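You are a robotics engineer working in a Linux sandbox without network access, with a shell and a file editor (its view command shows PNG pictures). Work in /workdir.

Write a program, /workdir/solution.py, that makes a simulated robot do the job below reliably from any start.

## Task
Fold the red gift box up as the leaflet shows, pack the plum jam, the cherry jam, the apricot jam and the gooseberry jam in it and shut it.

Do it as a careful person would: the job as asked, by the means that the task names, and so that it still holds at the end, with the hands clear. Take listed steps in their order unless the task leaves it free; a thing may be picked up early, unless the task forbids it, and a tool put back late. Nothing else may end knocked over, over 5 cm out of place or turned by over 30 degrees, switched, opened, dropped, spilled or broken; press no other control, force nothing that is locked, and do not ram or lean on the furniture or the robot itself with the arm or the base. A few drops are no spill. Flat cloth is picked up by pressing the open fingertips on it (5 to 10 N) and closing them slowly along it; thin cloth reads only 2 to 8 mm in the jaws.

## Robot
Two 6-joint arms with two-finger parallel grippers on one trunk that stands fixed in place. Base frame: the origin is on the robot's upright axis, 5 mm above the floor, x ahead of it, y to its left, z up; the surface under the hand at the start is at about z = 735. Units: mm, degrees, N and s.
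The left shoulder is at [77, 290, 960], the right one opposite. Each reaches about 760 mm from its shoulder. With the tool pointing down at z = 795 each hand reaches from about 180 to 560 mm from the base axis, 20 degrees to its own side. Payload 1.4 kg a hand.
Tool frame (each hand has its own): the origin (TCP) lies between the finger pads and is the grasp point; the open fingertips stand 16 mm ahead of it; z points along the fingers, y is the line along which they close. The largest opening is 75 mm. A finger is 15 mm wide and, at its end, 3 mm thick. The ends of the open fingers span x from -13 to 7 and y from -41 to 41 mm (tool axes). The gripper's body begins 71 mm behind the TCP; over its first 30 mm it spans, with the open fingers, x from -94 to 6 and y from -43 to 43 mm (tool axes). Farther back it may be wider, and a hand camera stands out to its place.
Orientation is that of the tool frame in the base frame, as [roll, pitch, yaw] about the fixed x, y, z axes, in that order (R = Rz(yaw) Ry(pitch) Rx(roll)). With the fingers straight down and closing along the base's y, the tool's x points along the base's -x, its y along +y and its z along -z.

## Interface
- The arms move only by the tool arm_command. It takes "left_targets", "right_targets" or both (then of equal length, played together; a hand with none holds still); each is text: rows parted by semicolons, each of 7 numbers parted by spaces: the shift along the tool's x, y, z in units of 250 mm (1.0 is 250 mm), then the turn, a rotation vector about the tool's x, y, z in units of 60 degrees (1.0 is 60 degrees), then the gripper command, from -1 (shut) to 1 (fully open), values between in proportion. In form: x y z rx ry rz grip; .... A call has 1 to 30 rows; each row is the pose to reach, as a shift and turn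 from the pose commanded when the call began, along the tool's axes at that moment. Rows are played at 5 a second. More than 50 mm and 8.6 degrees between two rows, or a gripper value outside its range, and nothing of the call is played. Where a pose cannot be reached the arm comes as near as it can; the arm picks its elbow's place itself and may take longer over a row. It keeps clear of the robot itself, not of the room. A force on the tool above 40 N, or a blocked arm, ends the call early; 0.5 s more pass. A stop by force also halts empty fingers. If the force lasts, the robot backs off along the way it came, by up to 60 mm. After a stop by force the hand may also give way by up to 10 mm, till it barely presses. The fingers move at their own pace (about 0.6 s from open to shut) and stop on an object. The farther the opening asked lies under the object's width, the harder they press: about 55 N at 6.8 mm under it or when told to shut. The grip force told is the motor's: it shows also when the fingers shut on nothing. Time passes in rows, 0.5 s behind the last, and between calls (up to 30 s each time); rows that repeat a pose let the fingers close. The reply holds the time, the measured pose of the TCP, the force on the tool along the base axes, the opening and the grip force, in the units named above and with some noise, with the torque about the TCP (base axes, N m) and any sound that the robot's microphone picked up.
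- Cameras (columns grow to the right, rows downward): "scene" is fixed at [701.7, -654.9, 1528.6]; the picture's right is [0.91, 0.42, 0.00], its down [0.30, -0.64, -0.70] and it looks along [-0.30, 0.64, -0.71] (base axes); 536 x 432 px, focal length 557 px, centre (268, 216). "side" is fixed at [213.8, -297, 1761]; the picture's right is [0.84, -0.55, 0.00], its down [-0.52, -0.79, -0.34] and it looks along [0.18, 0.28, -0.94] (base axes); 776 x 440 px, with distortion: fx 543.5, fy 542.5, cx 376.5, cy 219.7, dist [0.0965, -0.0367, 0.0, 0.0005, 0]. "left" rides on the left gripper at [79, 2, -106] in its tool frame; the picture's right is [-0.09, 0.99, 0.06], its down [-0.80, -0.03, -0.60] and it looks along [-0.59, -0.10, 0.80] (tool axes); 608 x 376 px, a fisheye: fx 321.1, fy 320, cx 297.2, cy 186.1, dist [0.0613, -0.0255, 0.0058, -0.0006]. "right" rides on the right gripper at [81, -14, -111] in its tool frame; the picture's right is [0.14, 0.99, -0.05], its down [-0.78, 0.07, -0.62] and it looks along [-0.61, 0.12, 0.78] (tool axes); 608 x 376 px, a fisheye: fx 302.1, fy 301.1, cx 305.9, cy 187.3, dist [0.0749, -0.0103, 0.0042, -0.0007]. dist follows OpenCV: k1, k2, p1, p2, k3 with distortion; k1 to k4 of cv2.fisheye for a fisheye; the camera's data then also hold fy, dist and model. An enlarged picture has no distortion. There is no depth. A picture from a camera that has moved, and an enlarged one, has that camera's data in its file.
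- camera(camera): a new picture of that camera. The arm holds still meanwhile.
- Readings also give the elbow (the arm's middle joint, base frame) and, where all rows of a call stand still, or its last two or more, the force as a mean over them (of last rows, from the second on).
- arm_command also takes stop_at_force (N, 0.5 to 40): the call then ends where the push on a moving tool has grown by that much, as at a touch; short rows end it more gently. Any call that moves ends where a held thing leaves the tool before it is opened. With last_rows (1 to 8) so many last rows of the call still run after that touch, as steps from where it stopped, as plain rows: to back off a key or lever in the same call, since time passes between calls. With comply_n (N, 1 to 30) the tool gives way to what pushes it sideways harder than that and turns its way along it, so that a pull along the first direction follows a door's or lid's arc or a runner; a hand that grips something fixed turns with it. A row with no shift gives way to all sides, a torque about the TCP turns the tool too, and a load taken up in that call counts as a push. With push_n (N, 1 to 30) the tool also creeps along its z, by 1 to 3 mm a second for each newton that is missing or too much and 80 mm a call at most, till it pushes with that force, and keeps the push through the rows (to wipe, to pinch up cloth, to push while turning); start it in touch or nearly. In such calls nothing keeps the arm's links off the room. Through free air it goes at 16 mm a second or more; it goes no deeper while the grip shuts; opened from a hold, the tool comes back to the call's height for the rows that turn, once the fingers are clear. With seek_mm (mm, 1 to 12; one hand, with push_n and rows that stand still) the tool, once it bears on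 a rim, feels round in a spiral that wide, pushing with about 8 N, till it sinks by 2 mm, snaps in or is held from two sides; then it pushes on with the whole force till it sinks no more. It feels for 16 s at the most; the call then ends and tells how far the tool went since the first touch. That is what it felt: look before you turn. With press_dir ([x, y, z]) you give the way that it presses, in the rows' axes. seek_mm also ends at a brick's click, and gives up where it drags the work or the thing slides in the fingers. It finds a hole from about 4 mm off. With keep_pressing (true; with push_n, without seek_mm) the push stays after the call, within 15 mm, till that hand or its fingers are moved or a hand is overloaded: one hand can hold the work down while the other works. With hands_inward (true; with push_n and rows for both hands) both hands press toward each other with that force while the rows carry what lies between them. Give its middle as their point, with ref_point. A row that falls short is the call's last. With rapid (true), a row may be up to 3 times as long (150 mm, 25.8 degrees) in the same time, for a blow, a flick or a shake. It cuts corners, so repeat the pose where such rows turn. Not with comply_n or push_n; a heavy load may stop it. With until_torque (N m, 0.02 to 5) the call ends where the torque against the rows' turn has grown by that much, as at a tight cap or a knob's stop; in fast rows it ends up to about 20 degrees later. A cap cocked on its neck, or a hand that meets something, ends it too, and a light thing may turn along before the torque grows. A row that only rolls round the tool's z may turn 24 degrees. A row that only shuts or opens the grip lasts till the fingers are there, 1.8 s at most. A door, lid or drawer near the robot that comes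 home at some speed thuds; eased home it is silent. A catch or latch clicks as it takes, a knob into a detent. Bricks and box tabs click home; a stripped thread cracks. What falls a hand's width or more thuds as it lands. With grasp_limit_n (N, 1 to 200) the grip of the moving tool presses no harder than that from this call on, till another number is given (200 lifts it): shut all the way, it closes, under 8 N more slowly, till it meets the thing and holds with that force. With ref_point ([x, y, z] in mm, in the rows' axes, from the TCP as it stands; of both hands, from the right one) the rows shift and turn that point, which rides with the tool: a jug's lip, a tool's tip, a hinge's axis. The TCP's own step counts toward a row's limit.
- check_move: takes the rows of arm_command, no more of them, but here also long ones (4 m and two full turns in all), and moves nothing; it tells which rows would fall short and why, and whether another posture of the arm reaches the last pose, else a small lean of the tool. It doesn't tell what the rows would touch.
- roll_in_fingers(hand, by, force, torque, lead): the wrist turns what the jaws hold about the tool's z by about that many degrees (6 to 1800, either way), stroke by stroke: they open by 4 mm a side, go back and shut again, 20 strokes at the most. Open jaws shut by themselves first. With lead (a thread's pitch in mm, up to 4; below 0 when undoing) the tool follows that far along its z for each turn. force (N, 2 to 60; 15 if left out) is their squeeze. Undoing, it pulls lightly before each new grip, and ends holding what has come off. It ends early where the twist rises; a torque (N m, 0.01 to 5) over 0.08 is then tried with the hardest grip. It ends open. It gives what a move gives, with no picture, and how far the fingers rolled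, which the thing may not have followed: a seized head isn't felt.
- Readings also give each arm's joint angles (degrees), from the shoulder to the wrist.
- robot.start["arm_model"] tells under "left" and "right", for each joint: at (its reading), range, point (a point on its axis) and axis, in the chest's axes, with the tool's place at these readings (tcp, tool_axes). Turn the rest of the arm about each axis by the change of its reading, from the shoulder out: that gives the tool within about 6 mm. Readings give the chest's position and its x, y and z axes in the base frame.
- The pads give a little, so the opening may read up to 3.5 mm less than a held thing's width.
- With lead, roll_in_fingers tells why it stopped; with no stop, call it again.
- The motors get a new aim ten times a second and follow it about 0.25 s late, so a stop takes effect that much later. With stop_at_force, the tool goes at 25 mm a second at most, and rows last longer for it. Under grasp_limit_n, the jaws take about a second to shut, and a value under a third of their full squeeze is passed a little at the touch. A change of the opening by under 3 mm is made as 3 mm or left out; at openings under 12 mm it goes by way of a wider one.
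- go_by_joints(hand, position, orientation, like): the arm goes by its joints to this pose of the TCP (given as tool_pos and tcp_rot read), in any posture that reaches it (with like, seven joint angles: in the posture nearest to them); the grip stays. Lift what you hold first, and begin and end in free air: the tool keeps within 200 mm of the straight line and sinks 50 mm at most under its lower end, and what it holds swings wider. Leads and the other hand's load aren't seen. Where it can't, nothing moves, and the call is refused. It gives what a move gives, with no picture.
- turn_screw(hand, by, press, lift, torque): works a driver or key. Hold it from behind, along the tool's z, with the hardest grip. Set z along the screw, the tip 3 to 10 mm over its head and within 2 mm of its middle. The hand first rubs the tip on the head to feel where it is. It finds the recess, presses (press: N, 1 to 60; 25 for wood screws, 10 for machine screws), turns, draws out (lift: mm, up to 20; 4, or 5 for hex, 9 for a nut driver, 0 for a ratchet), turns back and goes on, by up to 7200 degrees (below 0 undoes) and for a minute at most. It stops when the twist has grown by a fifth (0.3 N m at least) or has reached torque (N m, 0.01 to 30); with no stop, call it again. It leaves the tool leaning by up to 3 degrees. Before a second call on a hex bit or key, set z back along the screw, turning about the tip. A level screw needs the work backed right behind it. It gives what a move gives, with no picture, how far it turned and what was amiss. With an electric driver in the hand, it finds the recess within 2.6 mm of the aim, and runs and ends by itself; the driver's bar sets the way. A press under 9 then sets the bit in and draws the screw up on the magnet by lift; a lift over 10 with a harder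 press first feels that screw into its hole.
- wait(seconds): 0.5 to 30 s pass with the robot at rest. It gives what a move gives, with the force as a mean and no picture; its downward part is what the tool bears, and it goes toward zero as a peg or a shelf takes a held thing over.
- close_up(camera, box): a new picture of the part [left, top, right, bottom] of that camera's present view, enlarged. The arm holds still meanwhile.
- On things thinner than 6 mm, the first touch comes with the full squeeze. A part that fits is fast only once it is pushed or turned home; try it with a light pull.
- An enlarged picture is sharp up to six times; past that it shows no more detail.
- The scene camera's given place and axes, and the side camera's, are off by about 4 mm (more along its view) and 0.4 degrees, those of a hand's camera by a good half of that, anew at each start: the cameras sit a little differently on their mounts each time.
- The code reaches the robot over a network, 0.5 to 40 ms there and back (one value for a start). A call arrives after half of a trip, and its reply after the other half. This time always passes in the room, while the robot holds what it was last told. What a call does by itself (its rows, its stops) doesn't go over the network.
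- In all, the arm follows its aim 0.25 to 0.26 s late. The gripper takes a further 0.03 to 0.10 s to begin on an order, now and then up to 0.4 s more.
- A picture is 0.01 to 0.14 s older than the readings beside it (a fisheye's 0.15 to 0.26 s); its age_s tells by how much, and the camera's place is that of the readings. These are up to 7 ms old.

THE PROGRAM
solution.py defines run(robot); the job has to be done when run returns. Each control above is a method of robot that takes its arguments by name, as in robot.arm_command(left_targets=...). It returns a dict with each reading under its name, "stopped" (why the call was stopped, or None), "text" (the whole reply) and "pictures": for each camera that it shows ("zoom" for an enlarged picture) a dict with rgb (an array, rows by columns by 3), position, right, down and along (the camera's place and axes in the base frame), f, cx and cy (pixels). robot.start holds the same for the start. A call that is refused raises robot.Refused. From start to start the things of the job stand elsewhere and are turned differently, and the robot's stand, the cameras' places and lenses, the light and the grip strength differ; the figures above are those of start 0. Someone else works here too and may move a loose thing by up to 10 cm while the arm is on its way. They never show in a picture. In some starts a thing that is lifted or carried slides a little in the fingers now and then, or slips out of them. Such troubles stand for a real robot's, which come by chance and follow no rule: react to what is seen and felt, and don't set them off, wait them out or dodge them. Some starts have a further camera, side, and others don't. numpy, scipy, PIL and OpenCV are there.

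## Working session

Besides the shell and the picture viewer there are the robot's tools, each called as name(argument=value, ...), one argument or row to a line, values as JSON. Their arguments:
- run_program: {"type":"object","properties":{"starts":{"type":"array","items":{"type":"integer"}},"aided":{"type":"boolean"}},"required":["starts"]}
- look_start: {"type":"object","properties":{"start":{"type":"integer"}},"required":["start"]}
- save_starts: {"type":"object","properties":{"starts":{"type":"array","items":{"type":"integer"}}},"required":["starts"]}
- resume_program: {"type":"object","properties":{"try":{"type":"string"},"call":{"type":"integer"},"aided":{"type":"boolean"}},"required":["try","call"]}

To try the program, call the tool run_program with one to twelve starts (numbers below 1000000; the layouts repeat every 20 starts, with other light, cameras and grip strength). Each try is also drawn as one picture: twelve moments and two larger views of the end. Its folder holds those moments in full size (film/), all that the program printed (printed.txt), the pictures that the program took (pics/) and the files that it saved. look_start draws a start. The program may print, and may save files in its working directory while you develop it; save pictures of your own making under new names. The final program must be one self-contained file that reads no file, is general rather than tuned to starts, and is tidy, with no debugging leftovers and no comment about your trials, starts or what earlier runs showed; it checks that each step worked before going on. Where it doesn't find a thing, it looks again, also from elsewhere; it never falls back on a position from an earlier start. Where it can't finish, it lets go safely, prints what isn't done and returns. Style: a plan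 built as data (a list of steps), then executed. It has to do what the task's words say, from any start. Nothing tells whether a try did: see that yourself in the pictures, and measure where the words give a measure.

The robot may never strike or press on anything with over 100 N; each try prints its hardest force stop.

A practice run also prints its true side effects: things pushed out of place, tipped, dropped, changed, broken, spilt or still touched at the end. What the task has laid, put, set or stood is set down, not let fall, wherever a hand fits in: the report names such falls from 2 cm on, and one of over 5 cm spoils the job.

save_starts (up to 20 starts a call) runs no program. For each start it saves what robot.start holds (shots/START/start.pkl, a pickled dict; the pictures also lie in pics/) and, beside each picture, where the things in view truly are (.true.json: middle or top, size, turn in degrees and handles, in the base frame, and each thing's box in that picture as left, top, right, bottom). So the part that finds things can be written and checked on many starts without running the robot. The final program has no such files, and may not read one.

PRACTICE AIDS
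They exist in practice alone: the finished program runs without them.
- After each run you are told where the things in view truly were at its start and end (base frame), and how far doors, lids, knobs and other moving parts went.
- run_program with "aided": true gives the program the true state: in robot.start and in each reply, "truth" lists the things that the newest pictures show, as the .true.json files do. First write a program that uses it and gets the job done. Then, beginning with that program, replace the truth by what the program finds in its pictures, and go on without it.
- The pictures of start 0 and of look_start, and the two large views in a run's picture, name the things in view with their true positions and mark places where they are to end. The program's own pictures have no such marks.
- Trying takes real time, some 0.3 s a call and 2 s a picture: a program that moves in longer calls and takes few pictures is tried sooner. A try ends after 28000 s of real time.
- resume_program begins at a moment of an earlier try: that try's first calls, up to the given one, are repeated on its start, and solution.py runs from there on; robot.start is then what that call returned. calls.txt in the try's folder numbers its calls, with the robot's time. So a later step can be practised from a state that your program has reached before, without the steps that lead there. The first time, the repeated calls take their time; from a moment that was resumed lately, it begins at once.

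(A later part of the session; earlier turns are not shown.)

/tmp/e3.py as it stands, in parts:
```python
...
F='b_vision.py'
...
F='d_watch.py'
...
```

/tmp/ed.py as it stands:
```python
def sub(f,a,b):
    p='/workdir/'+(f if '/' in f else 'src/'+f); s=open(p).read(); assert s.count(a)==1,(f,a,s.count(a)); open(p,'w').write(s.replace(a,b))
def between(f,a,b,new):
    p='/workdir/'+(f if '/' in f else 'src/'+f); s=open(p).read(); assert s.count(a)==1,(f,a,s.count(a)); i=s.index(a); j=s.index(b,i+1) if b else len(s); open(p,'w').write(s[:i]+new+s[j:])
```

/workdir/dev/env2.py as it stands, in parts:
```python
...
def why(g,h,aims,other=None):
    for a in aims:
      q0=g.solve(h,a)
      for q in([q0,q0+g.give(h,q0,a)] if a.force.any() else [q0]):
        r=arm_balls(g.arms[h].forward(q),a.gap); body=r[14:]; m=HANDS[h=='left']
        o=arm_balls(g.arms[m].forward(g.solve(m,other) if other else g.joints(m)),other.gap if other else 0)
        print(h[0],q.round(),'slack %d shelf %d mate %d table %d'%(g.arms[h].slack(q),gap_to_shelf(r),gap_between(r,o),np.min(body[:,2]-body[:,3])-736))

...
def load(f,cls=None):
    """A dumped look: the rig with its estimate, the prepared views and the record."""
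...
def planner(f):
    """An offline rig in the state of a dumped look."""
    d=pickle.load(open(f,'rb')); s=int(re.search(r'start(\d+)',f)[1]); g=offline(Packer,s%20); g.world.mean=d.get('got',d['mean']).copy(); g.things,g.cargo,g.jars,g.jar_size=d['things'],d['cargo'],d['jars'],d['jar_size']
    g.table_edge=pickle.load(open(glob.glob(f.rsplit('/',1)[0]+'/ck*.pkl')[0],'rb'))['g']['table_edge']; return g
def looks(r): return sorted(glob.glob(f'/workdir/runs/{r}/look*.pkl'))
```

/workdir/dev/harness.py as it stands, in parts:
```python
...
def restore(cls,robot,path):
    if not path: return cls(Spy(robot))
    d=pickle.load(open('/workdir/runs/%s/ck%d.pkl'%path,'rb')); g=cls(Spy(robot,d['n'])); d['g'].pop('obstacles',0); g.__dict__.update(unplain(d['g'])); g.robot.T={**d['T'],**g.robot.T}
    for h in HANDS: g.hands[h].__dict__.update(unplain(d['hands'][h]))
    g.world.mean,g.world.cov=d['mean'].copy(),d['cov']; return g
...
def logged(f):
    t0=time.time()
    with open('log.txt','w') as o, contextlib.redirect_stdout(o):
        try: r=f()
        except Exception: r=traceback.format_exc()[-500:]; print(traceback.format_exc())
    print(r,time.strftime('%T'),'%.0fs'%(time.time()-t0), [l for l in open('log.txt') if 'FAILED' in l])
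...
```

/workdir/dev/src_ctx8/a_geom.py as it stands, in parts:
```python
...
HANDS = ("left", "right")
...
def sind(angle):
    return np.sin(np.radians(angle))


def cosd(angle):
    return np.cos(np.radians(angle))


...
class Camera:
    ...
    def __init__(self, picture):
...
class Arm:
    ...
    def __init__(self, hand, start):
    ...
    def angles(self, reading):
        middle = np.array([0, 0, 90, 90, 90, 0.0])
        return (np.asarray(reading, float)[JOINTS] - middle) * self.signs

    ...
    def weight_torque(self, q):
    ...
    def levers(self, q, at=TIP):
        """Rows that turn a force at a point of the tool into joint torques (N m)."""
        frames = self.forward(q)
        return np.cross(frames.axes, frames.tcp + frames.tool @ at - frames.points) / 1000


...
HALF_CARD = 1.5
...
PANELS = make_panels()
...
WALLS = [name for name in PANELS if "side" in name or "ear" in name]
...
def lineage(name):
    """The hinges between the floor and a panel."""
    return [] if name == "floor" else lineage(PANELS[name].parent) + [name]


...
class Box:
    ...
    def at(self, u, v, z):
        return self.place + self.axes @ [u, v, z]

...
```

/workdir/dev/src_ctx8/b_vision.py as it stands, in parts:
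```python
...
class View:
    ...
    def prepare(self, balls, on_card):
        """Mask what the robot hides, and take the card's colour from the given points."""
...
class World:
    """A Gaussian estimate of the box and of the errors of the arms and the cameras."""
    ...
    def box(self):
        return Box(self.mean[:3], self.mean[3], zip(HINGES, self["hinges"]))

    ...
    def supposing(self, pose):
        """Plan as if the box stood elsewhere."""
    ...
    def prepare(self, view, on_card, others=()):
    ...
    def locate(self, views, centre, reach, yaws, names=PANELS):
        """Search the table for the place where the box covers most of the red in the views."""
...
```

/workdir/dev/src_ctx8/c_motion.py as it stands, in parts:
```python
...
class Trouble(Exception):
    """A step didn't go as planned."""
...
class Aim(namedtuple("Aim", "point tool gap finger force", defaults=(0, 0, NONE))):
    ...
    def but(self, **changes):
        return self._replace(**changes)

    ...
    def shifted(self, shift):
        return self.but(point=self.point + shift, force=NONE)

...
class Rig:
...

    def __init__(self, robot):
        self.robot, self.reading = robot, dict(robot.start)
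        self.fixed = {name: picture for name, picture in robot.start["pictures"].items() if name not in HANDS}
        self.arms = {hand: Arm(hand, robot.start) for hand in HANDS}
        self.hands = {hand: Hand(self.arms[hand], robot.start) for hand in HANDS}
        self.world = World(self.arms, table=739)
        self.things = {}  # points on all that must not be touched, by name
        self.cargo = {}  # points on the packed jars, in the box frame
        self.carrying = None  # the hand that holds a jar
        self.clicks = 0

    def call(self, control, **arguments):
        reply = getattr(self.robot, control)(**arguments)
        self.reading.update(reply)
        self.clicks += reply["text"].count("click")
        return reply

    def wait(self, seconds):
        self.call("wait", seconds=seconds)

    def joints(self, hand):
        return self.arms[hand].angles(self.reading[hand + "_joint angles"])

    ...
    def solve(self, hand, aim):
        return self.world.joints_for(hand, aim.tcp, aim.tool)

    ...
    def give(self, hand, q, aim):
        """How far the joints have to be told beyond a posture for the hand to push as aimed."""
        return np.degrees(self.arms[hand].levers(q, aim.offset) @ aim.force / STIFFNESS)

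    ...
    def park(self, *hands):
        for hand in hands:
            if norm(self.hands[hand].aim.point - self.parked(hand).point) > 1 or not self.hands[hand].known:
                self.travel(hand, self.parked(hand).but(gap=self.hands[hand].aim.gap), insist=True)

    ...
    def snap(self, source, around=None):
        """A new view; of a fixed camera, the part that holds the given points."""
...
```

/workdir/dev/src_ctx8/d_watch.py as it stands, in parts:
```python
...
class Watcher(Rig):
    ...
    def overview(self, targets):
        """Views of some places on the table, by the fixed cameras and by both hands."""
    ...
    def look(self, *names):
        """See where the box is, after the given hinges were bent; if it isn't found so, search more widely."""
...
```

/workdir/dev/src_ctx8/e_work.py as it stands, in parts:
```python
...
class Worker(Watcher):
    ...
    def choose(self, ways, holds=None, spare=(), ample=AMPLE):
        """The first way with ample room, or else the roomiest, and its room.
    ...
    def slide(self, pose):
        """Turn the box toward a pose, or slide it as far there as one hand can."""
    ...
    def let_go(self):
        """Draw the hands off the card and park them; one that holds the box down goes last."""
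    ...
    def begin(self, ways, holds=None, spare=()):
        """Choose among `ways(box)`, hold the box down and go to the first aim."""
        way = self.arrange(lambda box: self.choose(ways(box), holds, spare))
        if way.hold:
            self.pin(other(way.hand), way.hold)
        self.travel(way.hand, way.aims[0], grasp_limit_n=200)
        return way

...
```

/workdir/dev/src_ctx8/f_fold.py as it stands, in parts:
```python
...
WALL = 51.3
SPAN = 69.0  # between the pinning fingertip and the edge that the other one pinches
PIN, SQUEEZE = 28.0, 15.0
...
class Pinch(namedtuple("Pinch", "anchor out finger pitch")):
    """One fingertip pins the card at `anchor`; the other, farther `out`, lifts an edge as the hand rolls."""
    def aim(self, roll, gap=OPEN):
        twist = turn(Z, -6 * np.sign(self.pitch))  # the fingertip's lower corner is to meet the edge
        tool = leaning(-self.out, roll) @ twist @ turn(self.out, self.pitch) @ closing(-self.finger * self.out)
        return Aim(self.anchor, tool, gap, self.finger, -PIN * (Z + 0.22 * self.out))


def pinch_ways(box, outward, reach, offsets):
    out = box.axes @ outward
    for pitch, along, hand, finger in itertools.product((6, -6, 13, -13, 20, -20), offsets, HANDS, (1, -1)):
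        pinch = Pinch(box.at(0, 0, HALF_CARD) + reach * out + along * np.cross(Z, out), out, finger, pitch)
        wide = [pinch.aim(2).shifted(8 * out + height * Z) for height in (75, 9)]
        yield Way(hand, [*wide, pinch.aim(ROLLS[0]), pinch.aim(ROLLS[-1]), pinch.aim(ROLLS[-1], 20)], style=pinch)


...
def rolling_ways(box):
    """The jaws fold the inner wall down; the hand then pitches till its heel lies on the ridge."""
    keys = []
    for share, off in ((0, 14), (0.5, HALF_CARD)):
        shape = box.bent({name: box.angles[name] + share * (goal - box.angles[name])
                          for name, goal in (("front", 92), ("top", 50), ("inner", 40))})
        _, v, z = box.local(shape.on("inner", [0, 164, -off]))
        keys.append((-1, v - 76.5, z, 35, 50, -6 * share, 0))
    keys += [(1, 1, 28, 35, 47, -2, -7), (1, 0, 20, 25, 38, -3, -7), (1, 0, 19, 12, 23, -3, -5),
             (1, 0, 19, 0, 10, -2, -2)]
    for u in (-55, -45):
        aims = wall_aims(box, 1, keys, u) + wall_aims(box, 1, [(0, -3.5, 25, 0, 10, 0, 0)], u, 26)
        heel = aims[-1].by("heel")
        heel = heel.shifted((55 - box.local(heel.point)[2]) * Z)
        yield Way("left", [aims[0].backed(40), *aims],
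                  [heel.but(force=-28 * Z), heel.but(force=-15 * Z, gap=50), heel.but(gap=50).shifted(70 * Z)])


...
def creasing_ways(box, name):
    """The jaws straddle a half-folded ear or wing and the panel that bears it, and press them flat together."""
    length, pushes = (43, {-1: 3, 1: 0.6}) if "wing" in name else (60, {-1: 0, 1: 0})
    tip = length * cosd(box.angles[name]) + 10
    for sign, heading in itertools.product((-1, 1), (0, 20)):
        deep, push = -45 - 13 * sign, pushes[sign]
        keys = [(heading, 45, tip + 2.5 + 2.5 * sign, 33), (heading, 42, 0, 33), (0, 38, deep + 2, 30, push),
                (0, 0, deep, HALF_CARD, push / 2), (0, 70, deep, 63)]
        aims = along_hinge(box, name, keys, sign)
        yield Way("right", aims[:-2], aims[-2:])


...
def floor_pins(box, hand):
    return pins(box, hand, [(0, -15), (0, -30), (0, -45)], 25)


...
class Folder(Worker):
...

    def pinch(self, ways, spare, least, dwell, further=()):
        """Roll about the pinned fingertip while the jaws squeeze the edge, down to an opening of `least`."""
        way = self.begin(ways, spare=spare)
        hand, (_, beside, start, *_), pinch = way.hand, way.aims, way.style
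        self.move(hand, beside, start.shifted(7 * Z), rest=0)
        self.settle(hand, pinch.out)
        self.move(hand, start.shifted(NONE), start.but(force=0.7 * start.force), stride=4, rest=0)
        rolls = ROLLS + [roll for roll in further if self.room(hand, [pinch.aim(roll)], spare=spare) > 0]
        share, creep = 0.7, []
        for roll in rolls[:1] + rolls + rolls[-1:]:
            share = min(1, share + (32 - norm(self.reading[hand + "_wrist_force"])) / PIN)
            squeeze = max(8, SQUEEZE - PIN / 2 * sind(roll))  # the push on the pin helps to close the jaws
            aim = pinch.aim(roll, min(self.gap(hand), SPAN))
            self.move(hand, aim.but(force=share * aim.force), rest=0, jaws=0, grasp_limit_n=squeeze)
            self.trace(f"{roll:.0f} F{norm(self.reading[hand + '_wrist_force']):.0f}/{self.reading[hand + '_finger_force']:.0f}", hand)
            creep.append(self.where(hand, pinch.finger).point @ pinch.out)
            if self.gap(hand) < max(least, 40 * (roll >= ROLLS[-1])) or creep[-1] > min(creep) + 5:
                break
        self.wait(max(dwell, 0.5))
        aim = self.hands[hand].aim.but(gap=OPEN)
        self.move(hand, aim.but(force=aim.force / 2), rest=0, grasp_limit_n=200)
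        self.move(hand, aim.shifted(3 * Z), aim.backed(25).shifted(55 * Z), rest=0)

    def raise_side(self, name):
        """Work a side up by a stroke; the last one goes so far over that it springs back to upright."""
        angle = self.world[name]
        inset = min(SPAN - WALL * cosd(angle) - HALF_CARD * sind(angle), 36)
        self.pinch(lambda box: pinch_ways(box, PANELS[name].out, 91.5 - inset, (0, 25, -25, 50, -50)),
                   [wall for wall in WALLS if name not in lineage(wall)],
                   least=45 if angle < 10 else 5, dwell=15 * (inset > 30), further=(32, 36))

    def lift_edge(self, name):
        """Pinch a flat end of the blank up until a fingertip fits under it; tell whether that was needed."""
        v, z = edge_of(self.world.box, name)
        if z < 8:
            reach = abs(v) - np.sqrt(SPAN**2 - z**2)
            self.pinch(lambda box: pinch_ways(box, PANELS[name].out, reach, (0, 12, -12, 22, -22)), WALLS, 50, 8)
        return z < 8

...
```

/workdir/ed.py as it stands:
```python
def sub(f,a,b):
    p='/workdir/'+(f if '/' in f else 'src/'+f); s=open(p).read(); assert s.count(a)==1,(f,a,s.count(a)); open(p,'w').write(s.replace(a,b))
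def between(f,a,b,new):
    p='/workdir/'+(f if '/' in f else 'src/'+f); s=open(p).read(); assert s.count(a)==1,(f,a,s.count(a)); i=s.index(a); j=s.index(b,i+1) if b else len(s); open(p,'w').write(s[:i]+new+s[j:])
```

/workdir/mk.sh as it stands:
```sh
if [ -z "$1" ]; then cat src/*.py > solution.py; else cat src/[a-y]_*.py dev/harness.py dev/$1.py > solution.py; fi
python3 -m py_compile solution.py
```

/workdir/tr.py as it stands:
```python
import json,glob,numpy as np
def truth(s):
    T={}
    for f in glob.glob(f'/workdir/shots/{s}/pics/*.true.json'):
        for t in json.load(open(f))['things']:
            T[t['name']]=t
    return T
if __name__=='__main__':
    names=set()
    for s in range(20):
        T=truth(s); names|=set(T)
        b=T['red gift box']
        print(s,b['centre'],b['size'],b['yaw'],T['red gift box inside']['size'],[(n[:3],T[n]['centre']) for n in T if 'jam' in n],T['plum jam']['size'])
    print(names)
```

```bash
cd /workdir && cat > dev/an60.py <<'EOF'
exec(open('/workdir/dev/env2.py').read())
def side(run,k,name='left side'):
    g=planner(looks(run)[k]); box=g.world.box; angle=box.angles[name]
    inset = min(SPAN - WALL * cosd(angle) - HALF_CARD * sind(angle), 36)
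    room,way=g.choose(pinch_ways(box, PANELS[name].out, 91.5 - inset, (0, 25, -25, 50, -50)),None,[wall for wall in WALLS if name not in lineage(wall)])
    print(run,k,box.pose.round(),round(angle),'room',round(room),end=' ')
    if not way: print(); return
    p=way.style; h=way.hand; print(h,'finger',p.finger,'pitch',p.pitch, 'x.z',p.aim(0).tool[2,0].round(2))
    for r in (-3,12,28):
        a=p.aim(r,65); q=g.solve(h,a); arm=g.arms[h]
        print('  ',r,q.round(),g.give(h,q,a).round(),(arm.levers(q,a.offset)@a.force-arm.weight_torque(q)).round(1),'room %d'%g.room(h,[a]))
if __name__=='__main__':
  for a in (('075_start0',0),('075_start7',1),('075_start17',0),('075_start4',1),('075_start29',2)): side(*a)
  print(g.arms['left'].low if 0 else planner(looks('075_start0')[0]).arms['left'].low,planner(looks('075_start0')[0]).arms['left'].high)
EOF
python3 dev/an60.py; sed -n '/== 2 /,/== 3/p' runs/075_start7/log.txt | grep "^-[38]" | sed -E 's/ ([lr])\((-?[0-9]+),-?[0-9]+,(-?[0-9]+) g/ \1\2,\3g/g; s/ L[FB]E=-?[0-9]+//g; s/LS=//g' | cut -c1-430 | head -2
```

```text
075_start0 0 [360.  36. -12.] 0 room 9 left finger 1 pitch 6 x.z -0.1
   -3 [ 27.  60. -24. -33.   5. 103.] [ 1. 10.  5.  3.  4. -1.] [ 0.9  2.   3.   0.3  0.6 -0.1] room 14
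   12 [ 29.  46.   3. -60.  10. 104.] [ 1. 10.  7. 14.  1. -3.] [ 0.9  3.3  4.5  1.8  0.2 -0.4] room 23
   28 [ 31.  37.  24. -88.  15. 105.] [ 1. 10.  7. 24. -2. -4.] [ 1.   4.5  5.9  3.2 -0.3 -0.7] room 21
075_start7 1 [360.   4. -13.] 0 room 11 right finger 1 pitch 6 x.z -0.1
   -3 [-35.  58. -24. -41.   5.  37.] [-2.  9.  5.  3.  2. -1.] [-2.2  1.7  2.5  0.   0.4 -0.1] room 13
   12 [-40.  48.  -6. -59.  -7.  34.] [-2.  9.  6.  9.  8. -2.] [-2.2  2.5  3.4  0.9  1.3 -0.4] room 29
   28 [-45.  42.   9. -77. -21.  32.] [-2.  9.  6. 14. 14. -4.] [-2.2  3.   3.8  1.5  2.2 -0.6] room 29
075_start17 0 [323.  82. -14.] 0 room 9 left finger 1 pitch 6 x.z -0.1
   -3 [ 30.  55. -15. -32.   6.  99.] [ 1.  9.  5. -1.  3.  0.] [ 0.9  1.3  2.4 -0.3  0.5  0. ] room 28
   12 [ 32.  42.   9. -57.  10. 101.] [ 1.  9.  6. 10.  0. -2.] [ 0.9  2.6  3.9  1.2  0.1 -0.3] room 28
   28 [ 35.  33.  30. -84.  16. 102.] [ 1.  9.  7. 20. -3. -3.] [ 0.9  3.8  5.3  2.7 -0.4 -0.5] room 28
075_start4 1 [347.   2. -12.] 0 room 11 right finger 1 pitch 6 x.z -0.1
   -3 [-36.  65. -33. -35.   6.  32.] [-2.  9.  5. -0.  1. -0.] [-2.2  1.4  2.2 -0.3  0.2 -0.1] room 15
   12 [-40.  53. -11. -55.  -6.  29.] [-2.  9.  6.  7.  7. -2.] [-2.2  2.2  3.   0.6  1.1 -0.3] room 27
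   28 [-46.  47.   4. -73. -20.  28.] [-2.  9.  6. 12. 13. -3.] [-2.2  2.8  3.6  1.3  2.  -0.6] room 29
075_start29 2 [349. -13.  -9.] 0 room 13 right finger 1 pitch 6 x.z -0.1
   -3 [-37.  63. -33. -34.   4.  39.] [-1.  9.  5.  0.  3. -1.] [-2.1  1.5  2.2 -0.2  0.5 -0.1] room 15
   12 [-41.  51. -11. -55.  -7.  36.] [-1.  9.  6.  8.  8. -2.] [-2.1  2.3  3.2  0.7  1.3 -0.4] room 29
   28 [-46.  44.   6. -74. -21.  35.] [-1.  9.  6. 13. 14. -4.] [-2.1  2.9  3.8  1.4  2.2 -0.7] room 29
[-148.  -88.  -88. -178.  -88. -118.] [173. 118.  85.  -2.  88. 118.]
-3 F26/14: box=361,1,-13 r65,-5g70)|-3 F25/14:  r65,-4g70)|0 F25/14: 2 r64,-5g70)|4 F27/13: 7 r63,-5g70)|8 F28/11: 13 r62,-5g69)|12 F28/8: box=360,1,-13 18 r62,-5g69)|16 F27/12: 24 r63,-5g66)|20 F27/9: 29 r62,-6g66)|24 F27/5: 34 r61,-6g65)|28 F27/9: box=360,2,-13 40 r62,-6g62)|32 F27/6: 44 r62,-7g62)|36 F27/6: box=358,2,-13 47 r65,-7g59)|36 F27/5:  r64,-8g58)|
-3 F27/16: box=359,1,-13 r61,-5g70)|-3 F27/16:  r61,-5g70)|0 F27/12: 25 r60,-4g70)|4 F26/8: 30 r59,-4g69)|8 F27/11: 36 r58,-4g68)|12 F27/10: box=359,2,-13 43 r57,-5g66)|16 F26/10: 49 r58,-4g64)|20 F25/8: box=357,2,-14 54 r60,-6g60)|24 F27/8: 59 r62,-5g57)|28 F26/9: box=354,3,-14 62 r67,-6g51)|32 F26/5: 66 r66,-7g50)|36 F25/8: box=348,4,-14 r76,-6g44)|
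```

```bash
cd /workdir && cat > dev/x8.py <<'EOF'
def run(robot):
    g=restore(J,robot,('075_start17',74))
    def go():
        global ROLLS,SQUEEZE
        for r0,pitch,fing,sq in ((-3,6,1,15),(-4.5,6,1,15),(-6,6,1,15),(-3,13,1,15),(-3,-6,1,15),(-3,6,-1,15),(-3,6,1,21)):
            ROLLS=[r0,r0+3,4,8,12,15]; SQUEEZE=sq; print('\nvar',r0,pitch,fing,sq)
            ways=lambda box:[w for w in pinch_ways(box,X,91.5-17.7,(0,)) if w.hand=='left' and w.style.pitch==pitch and w.style.finger==fing]
            if r0!=-3 or (pitch,fing,sq)!=(6,1,15):
                if not g.choose(ways(g.world.box))[1]: print('no room'); continue
            else: g.slide(np.array([337,105,-12.])); g.look()
            g.pinch(ways,[],45,0); g.let_go(); g.look('left side')
    logged(go)
EOF
sh mk.sh x8
```

```text
(no output)
```

resume_program(
  try="075_start17",
  call=74,
  aided=true,
)

```text
start 17: the program ran to its end; ended at 452 s after 219 calls; force stops 0; side effects: none; picture: runs/076_start17/film.png
truly, at the start (base frame, mm): red gift box middle [267.0, -5.0, 747.0], turned 175.0 degrees; plum jam middle [469.0, -108.0, 775.0], turned -30.0 degrees; red gift box inside top [267.0, -7.0, 749.0], turned 175.0 degrees; cherry jam middle [484.0, -193.0, 775.0], turned 9.0 degrees; apricot jam middle [485.0, -245.0, 775.0], turned 151.0 degrees; gooseberry jam middle [509.0, -343.0, 775.0], turned -170.0 degrees; red gift box left lid wing middle [356.0, -216.0, 747.0], turned to 0.0 degrees (shut 90.0, open 0.0); red gift box lid middle [250.0, -204.0, 747.0], turned to 0.0 degrees (shut 90.0, open 0.0); red gift box lid flap middle [243.0, -296.0, 747.0], turned to 0.0 degrees (shut 90.0, open 0.0); red gift box back wall middle [258.0, -107.0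, 747.0], turned to -0.0 degrees (shut 90.0, open 0.0); red gift box front wall middle [275.0, 97.0, 747.0], turned to -0.0 degrees (shut 90.0, open 0.0); red gift box left side middle [383.0, -15.0, 747.0], turned to 0.0 degrees (shut 90.0, open 0.0); red gift box right side middle [150.0, 4.0, 747.0], turned to 0.0 degrees (shut 90.0, open 0.0); red gift box wall top middle [277.0, 125.0, 747.0], turned to -0.0 degrees (shut 90.0, open 0.0); red gift box left back ear middle [375.0, -116.0, 747.0], turned to 0.0 degrees (shut 90.0, open 0.0); red gift box right back ear middle [142.0, -97.0, 747.0], turned to 0.0 degrees (shut 90.0, open 0.0)
truly, at the end (base frame, mm): red gift box middle [321.0, 86.0, 747.0], turned 167.0 degrees; plum jam middle [474.0, -108.0, 775.0], turned -31.0 degrees; red gift box inside top [320.0, 84.0, 749.0], turned 167.0 degrees; cherry jam middle [487.0, -193.0, 775.0], turned 8.0 degrees; apricot jam middle [487.0, -246.0, 775.0], turned 150.0 degrees; gooseberry jam middle [510.0, -343.0, 775.0], turned -171.0 degrees; red gift box inner wall middle [357.0, 241.0, 747.0], turned to 0.0 degrees (shut 90.0, open 0.0); red gift box wall top middle [351.0, 214.0, 747.0], turned to 0.0 degrees (shut 90.0, open 0.0); red gift box right front ear middle [230.0, 212.0, 747.0], turned to 0.1 degrees (shut 90.0, open 0.0); red gift box lid flap middle [254.0, -198.0, 747.0], turned to 0.0 degrees (shut 90.0, open 0.0); red gift box front wall middle [344.0, 185.0, 747.0], turned to 0.1 degrees (shut 90.0, open 0.0); jam board middle [496.0, -210.0, 750.0], turned 101.0 degrees; red gift box left lid wing middle [378.0, -136.0, 747.0], turned to 0.0 degrees (shut 90.0, open 0.0); red gift box left front ear middle [457.0, 159.0, 753.0], turned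 to 0.1 degrees (shut 90.0, open 0.0); red gift box lid middle [275.0, -108.0, 747.0], turned to -0.0 degrees (shut 90.0, open 0.0); red gift box right side middle [207.0, 113.0, 747.0], turned to 0.1 degrees (shut 90.0, open 0.0)
truly, parts that move: red gift box left lid wing turns from 90 (shut) to 0 (open) degrees: 0 at the start, 0 to 0 on the way, 0 at the end; red gift box lid turns from 90 (shut) to 0 (open) degrees: 0 at the start, 0 to 0 on the way, -0 at the end; red gift box lid flap turns from 90 (shut) to 0 (open) degrees: 0 at the start, 0 to 0 on the way, 0 at the end; red gift box back wall turns from 90 (shut) to 0 (open) degrees: -0 at the start, -0 to -0 on the way, -0 at the end; red gift box front wall turns from 90 (shut) to 0 (open) degrees: -0 at the start, -0 to 0.2 on the way, 0.1 at the end; red gift box left side turns from 90 (shut) to 0 (open) degrees: 0 at the start, 0 to 34.9 on the way, 13.9 at the end; red gift box right side turns from 90 (shut) to 0 (open) degrees: 0 at the start, 0 to 0.1 on the way, 0.1 at the end; red gift box wall top turns from 90 (shut) to 0 (open) degrees: -0 at the start, -0 to -0 on the way, 0 at the end
None 21:12:12 253s []
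```

```bash
cd /workdir && cat > pl.sh <<'EOF'
sed -E 's/ ([lr])\((-?[0-9]+),-?[0-9]+,(-?[0-9]+) g([0-9]+)\)/ \1\2,\3g\4/g; s/ [LR][FB]E=-?[0-9]+//g; s/[LR]S=//g; s/ F[0-9]+\//\//g' | grep -v '^$'
EOF
cat runs/076_start17/log.txt | sh pl.sh | grep -v ^look
```

```text
var -3 6 1 15
slide [337. 105. -12.]: box=267,-5,-5|: box=285,20,-6 l4,2g70|: box=307,53,-9 l8,3g70|: box=323,81,-13 l11,3g70|
-3/15: box=325,82,-13 l74,0g66|-3/15: 1 l73,1g66|0/14: 4 l72,0g66|4/13: 9 l70,-1g66|8/11: 14 l68,-3g65|12/0: 0 l69,-4g43|
var -4.5 6 1 15
-4/5: box=326,82,-14 l81,0g59|-4/13: 1 l82,0g57|-2/13: 4 l80,0g57|4/12: 11 l78,-2g57|8/10: 14 l76,-3g57|12/0: 0 l77,-4g13|
var -6 6 1 15
-6/6: box=327,82,-14 l89,1g54|-6/13: box=327,83,-14 1 l89,0g50|-3/12: 5 l88,1g50|4/11: 11 l85,-1g50|8/10: 14 l85,-2g50|12/0: box=328,83,-14 0 l83,-5g0|
var -3 13 1 15
-3/12: box=323,84,-14 l75,1g64|-3/14:  l75,1g64|0/14: 4 l74,1g64|4/13: 9 l72,0g64|8/11: 14 l70,-2g64|12/0: 0 l70,-3g53|15/0:  l69,-3g37|
var -3 -6 1 15
-3/14: box=324,84,-14 1 l70,-3g68|-3/14:  l70,-2g68|0/13: 4 l68,-3g68|4/12: 9 l67,-4g67|8/10: 15 l67,-4g67|12/7: 20 l66,-5g66|15/11: 24 l66,-5g65|15/11: 25 l67,-4g65|
var -3 6 -1 15
-3/15: box=325,84,-14 l70,0g68|-3/14:  l70,0g68|0/14: 11 l70,1g68|4/12: 16 l69,1g68|8/10: 22 l68,-1g67|12/14: 27 l66,-3g67|15/12: 31 l66,-3g66|15/11: 32 l66,-3g66|
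var -3 6 1 21
-3/20: box=327,83,-14 l74,0g65|-3/20:  l74,1g65|0/19: 16 l72,0g64|4/17: 22 l70,-2g64|8/15: 27 l69,-3g64|12/10: 32 l73,-4g58|15/10: 35 l76,-4g54|
```

```bash
cd /workdir && cat > dev/an61.py <<'EOF'
exec(open('/workdir/dev/env2.py').read())
L=looks('075_start29')
for f in L:
    d=pickle.load(open(f,'rb'))
    if d['names'][:1]==('front',) and d['got'][planner(f).world.slot['front']]>40: break
g=planner(f); print(f,g.world.box.pose)
for yaw in (0,-6,-12,-18):
    print('yaw',yaw)
    for x in (321,345,369):
        row=[]
        for y in (-55,-15,25,65):
            with g.world.supposing(np.array([x,y,yaw*1.])) as box: row.append('%d'%g.choose(rolling_ways(box),floor_pins,ample=99)[0])
        print('  ',x,*row)
with g.world.supposing(np.array([345,-15,-12.])) as box:
    for w in rolling_ways(box): why(g,'left',w.aims+w.back,next(floor_pins(box,'right'))); break
EOF
python3 dev/an61.py
```

```text
/workdir/runs/075_start29/look0612.pkl [338.2  -6.2 -11.3]
yaw 0
   321 2 8 9 10
   345 0 5 7 11
   369 0 0 1 6
yaw -6
   321 0 7 9 11
   345 0 0 4 7
   369 0 0 0 1
yaw -12
   321 0 0 7 9
   345 0 0 0 5
   369 0 0 0 0
yaw -18
   321 0 0 3 9
   345 0 0 0 1
   369 0 0 0 0
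l [  8.  27.  19. -39. -37.  -5.] slack 36 shelf 45 mate 150 table 134
l [ 12.  30.  22. -48. -37.  -1.] slack 46 shelf 45 mate 127 table 101
l [ 20.  30.  24. -55. -37.  10.] slack 51 shelf 45 mate 84 table 98
l [ 21.  30.  24. -56. -39.  10.] slack 49 shelf 45 mate 77 table 100
l [ 25.  33.  24. -63. -36.  16.] slack 51 shelf 45 mate 57 table 78
l [ 25.  34.  25. -64. -34.  15.] slack 54 shelf 45 mate 56 table 67
l [ 29.  34.  22. -60. -26.  19.] slack 57 shelf 45 mate 47 table 77
l [ 30.  35.  22. -62. -26.  18.] slack 60 shelf 45 mate 43 table 68
l [ 34.  35.  17. -53. -13.  22.] slack 51 shelf 45 mate 34 table 84
l [ 35.  36.  17. -56. -15.  23.] slack 54 shelf 45 mate 26 table 78
l [ 38.  38.  11. -46.  -2.  26.] slack 43 shelf 45 mate 20 table 91
l [ 39.  38.  11. -48.  -4.  26.] slack 45 shelf 45 mate 16 table 88
l [ 34.  63. -26.  -9. -11.  19.] slack 6 shelf 45 mate 22 table 58
l [ 34.  64. -26. -10. -11.  19.] slack 7 shelf 45 mate 21 table 48
l [ 34.  72. -22. -17. -11.  19.] slack 14 shelf 45 mate 24 table -30
l [ 34.  64. -26. -10. -11.  19.] slack 7 shelf 45 mate 21 table 48
l [ 34.  68. -24. -14. -11.  19.] slack 11 shelf 45 mate 27 table 5
l [ 34.  57. -30.   1. -11.  19.] slack -2 shelf 45 mate 28 table 118
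```

```bash
cd /workdir && python3 - <<'EOF'
exec(open('/workdir/ed.py').read())
F='src/f_fold.py'
sub(F,'heel.but(force=-15 * Z, gap=50), heel.but(gap=50).shifted(70 * Z)])','heel.but(force=-15 * Z, gap=50), aims[-2].but(gap=50).shifted(75 * Z)])')
sub(F,'''    out = box.axes @ outward
    for pitch, along, hand, finger in itertools.product((6, -6, 13, -13, 20, -20), offsets, HANDS, (1, -1)):
        pinch = Pinch(box.at(0, 0, HALF_CARD) + reach * out + along * np.cross(Z, out), out, finger, pitch)
''','''    out, hands = box.axes @ outward, HANDS[::-1] if outward @ (X - Y) > 0 else HANDS
    for hand, pitch, along, finger in itertools.product(hands, (-6, 6, -13, 13, -20, 20), offsets, (1, -1)):
        pinch = Pinch(box.at(0, 0, HALF_CARD) + reach * out + along * np.cross(Z, out), out, finger, pitch * finger)
''')
sub(F,'''        keys = [(heading, 45, tip + 2.5 + 2.5 * sign, 33), (heading, 42, 0, 33), (0, 38, deep + 2, 30, push),
''','''        keys = [(heading, 45, tip + 2.5 + 2.5 * sign, inside), (heading, 42, 0, inside), (0, 38, deep + 2, 29, push),
''')
sub(F,'deep, push = -45 - 13 * sign, pushes[sign]','deep, inside, push = -45 - 13 * sign, 14 + 0.32 * length - heading / 5, pushes[sign]')
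between(F,'''    def pinch(self, ways''','''        hand, (_, beside''','''    def __init__(self, robot):
        super().__init__(robot)
        self.slipped = set()  # the kinds of pinch that have lost a panel's edge

    def begin_pinch(self, name, reach, offsets):
        """Go to a way of pinching a panel; if there is room for it, to one of a kind that hasn't slipped."""
        def kind(way):
            return name, way.hand, way.style.finger, way.style.pitch > 0

        def ways(box):
            return (way for way in pinch_ways(box, PANELS[name].out, reach, offsets) if kind(way) not in self.slipped)

        spare = [wall for wall in WALLS if name not in lineage(wall)]
        if not self.choose(ways(self.world.box), spare=spare, ample=0)[1]:
            self.slipped.clear()
        way = self.begin(ways, spare=spare)
        return way, spare, kind(way)

    def pinch(self, name, reach, offsets, least, dwell, further=()):
        """Roll about the pinned fingertip while the jaws squeeze the edge, down to an opening of `least`."""
        way, spare, kind = self.begin_pinch(name, reach, offsets)
''')
sub(F,'''                break
        self.wait(max(dwell, 0.5))''','''                break
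        if roll < 20:
            self.slipped.add(kind)
        self.wait(max(dwell, 0.5))''')
sub(F,'''        self.pinch(lambda box: pinch_ways(box, PANELS[name].out, 91.5 - inset, (0, 25, -25, 50, -50)),
                   [wall for wall in WALLS if name not in lineage(wall)],
''','''        self.pinch(name, 91.5 - inset, (0, 25, -25, 50, -50),
''')
sub(F,'''            reach = abs(v) - np.sqrt(SPAN**2 - z**2)
            self.pinch(lambda box: pinch_ways(box, PANELS[name].out, reach, (0, 12, -12, 22, -22)), WALLS, 50, 8)
''','''            self.pinch(name, abs(v) - np.sqrt(SPAN**2 - z**2), (0, 12, -12, 22, -22), least=50, dwell=8)
''')
EOF
sed -n '/^class Folder/,/def fold_ear/p' src/f_fold.py | head -32; python3 dev/an61.py | head -17; sh dev/da.sh
```

```text
class Folder(Worker):
    """The robot, folding card."""

    def __init__(self, robot):
        super().__init__(robot)
        self.slipped = set()  # the kinds of pinch that have lost a panel's edge

    def begin_pinch(self, name, reach, offsets):
        """Go to a way of pinching a panel; if there is room for it, to one of a kind that hasn't slipped."""
        def kind(way):
            return name, way.hand, way.style.finger, way.style.pitch > 0

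        def ways(box):
            return (way for way in pinch_ways(box, PANELS[name].out, reach, offsets) if kind(way) not in self.slipped)

        spare = [wall for wall in WALLS if name not in lineage(wall)]
        if not self.choose(ways(self.world.box), spare=spare, ample=0)[1]:
            self.slipped.clear()
        way = self.begin(ways, spare=spare)
        return way, spare, kind(way)

    def pinch(self, name, reach, offsets, least, dwell, further=()):
        """Roll about the pinned fingertip while the jaws squeeze the edge, down to an opening of `least`."""
        way, spare, kind = self.begin_pinch(name, reach, offsets)
        hand, (_, beside, start, *_), pinch = way.hand, way.aims, way.style
        self.move(hand, beside, start.shifted(7 * Z), rest=0)
        self.settle(hand, pinch.out)
        self.move(hand, start.shifted(NONE), start.but(force=0.7 * start.force), stride=4, rest=0)
        rolls = ROLLS + [roll for roll in further if self.room(hand, [pinch.aim(roll)], spare=spare) > 0]
        share, creep = 0.7, []
        for roll in rolls[:1] + rolls + rolls[-1:]:
            share = min(1, share + (32 - norm(self.reading[hand + "_wrist_force"])) / PIN)
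/workdir/runs/075_start29/look0612.pkl [338.2  -6.2 -11.3]
yaw 0
   321 5 4 3 3
   345 5 4 4 4
   369 2 13 12 11
yaw -6
   321 3 3 3 3
   345 5 5 4 4
   369 0 4 7 10
yaw -12
   321 3 3 3 3
   345 0 4 3 3
   369 0 0 5 5
yaw -18
   321 0 3 3 2
   345 0 2 3 4
   369 0 0 0 4
0 19s |2 (353,-15,-6) |3 (369,-15,-6) |6 r2 |13 r3 |20
1 23s |2 (309,-135,-6) (337,-15,-6) |3 (361,-15,-12) |4 l2 |14 r5 |20
2 18s |2 (361,-15,-6) |3 r5 |13 r2 |20
3 24s |2 (369,-55,-6) r3 r3 |4 l5 |13 (361,-15,-6) |16 r4 |20
4 17s |2 (304,98,-6) (361,-15,-6) |3 r5 |20
5 19s |2 (335,-51,-6) |3 (369,-15,-6) |4 l4 |13 r1 |16 r3 |20
6 19s |2 (361,-15,-6) |3 r5 |17 r5 |20
7 18s |2 (341,108,-6) (361,-15,-6) |3 r5 |13 (361,-15,-12) |20
8 18s |2 (361,-15,-6) |3 r5 |13 r4 |16 r2 |19 r2 |20
9 19s |2 (355,-14,-6) |3 r1 r4 |13 r4 |20
10 16s |2 (361,-15,-6) |3 r5 |13 r1 |20
11 19s |2 (284,-33,-6) (369,-15,-6) r1 |13 r4 |16 r1 |20
12 19s |2 (361,-55,-6) |13 (353,-15,-6) |20
13 19s |2 (361,-15,-6) |3 r5 |13 r1 |20
14 17s |2 (361,-15,-6) |3 r5 |4 l0 |18 l2 |20
15 20s |2 (361,-15,-6) |3 r5 |19 r2 |20
16 17s |13 (361,-15,-6) |20
17 46s |2 (361,-15,-6) |3 r5 |10 r2 |13 r1 |16 r5 |17 (353,-95,-18) (361,-15,-6) |20
18 17s |2 (361,-15,-6) |3 r5 |20
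19 18s |2 (361,-15,-6) |3 r5 |13 r2 |20
```

```bash
cd /workdir && python3 - <<'EOF'
exec(open('/workdir/ed.py').read())
F='src/d_watch.py'
between(F,'''    def survey(self):''','''        prior = world.mean.copy()''','''    def find_blank(self):
        """Find the flat blank roughly by the fixed cameras, or failing that by the hands' too."""
        table = np.array(list(itertools.product(range(150, 560, 10), range(-450, 350, 10), [self.world.mean[2]])))
        for targets in ((), [(360, 100), (360, -200)]):
            views = self.overview(targets) if targets else [self.snap(source) for source in self.fixed]
            for view in views:
                self.world.prepare(view, table)
            if self.world.locate(views, table.mean(0), 300, range(-180, 180, 5)) > 0.3:
                return
        raise Trouble("the blank isn't in sight")

    def survey(self):
        """Gauge the cameras and both arms on the outline of the flat blank."""
        world = self.world = World(self.arms, table=739)
        self.park(*HANDS)
        self.find_blank()
''')
EOF
grep -n "table=739\|def __init__(self, arms" src/*.py; sed -n '/def locate/,/^    def fit/p' src/b_vision.py | head -40; sh mk.sh x7
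```

```text
src/b_vision.py:239:    def __init__(self, arms, table):
src/c_motion.py:70:        self.world = World(self.arms, table=739)
src/d_watch.py:171:        world = self.world = World(self.arms, table=739)
    def locate(self, views, centre, reach, yaws, names=PANELS):
        """Search the table for the place where the box covers most of the red in the views."""
        cell, storey = 5, 12
        shape = Box(NONE, 0, self.box.angles).cloud(names)[::2]
        count = round(reach / cell)
        half = count + int(norm(shape[:, :2]).max() / cell) + 2
        grid = cell * np.stack(np.meshgrid(*[np.arange(-half, half + 1)] * 2, [0], indexing="ij"), -1)[:, :, 0]
        levels = np.round(shape[:, 2] / storey).astype(int)
        votes = {level: sum(view.votes(grid + [*centre[:2], self.mean[2] + storey * level]) for view in views)
                 for level in set(levels)}
        best = []
        for yaw in yaws:
            cells = np.round(shape @ turn(Z, yaw).T / cell).astype(int) + half - count
            score = sum(votes[level][i:i + 2 * count + 1, j:j + 2 * count + 1]
                        for (i, j, _), level in zip(cells, levels))
            shift = cell * (np.array(np.unravel_index(score.argmax(), score.shape)) - count)
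            best.append((score.max() / len(shape), *(centre[:2] + shift), wrap(yaw)))
        score, *pose = max(best)
        for index, value, spread in zip((0, 1, 3), pose, (15, 15, 5)):
            self.forget(index, value, spread)
        return score

    def fit(self, views, names=PANELS, reaches=(16, 10, 6, 3, 2, 2), start=None):
```

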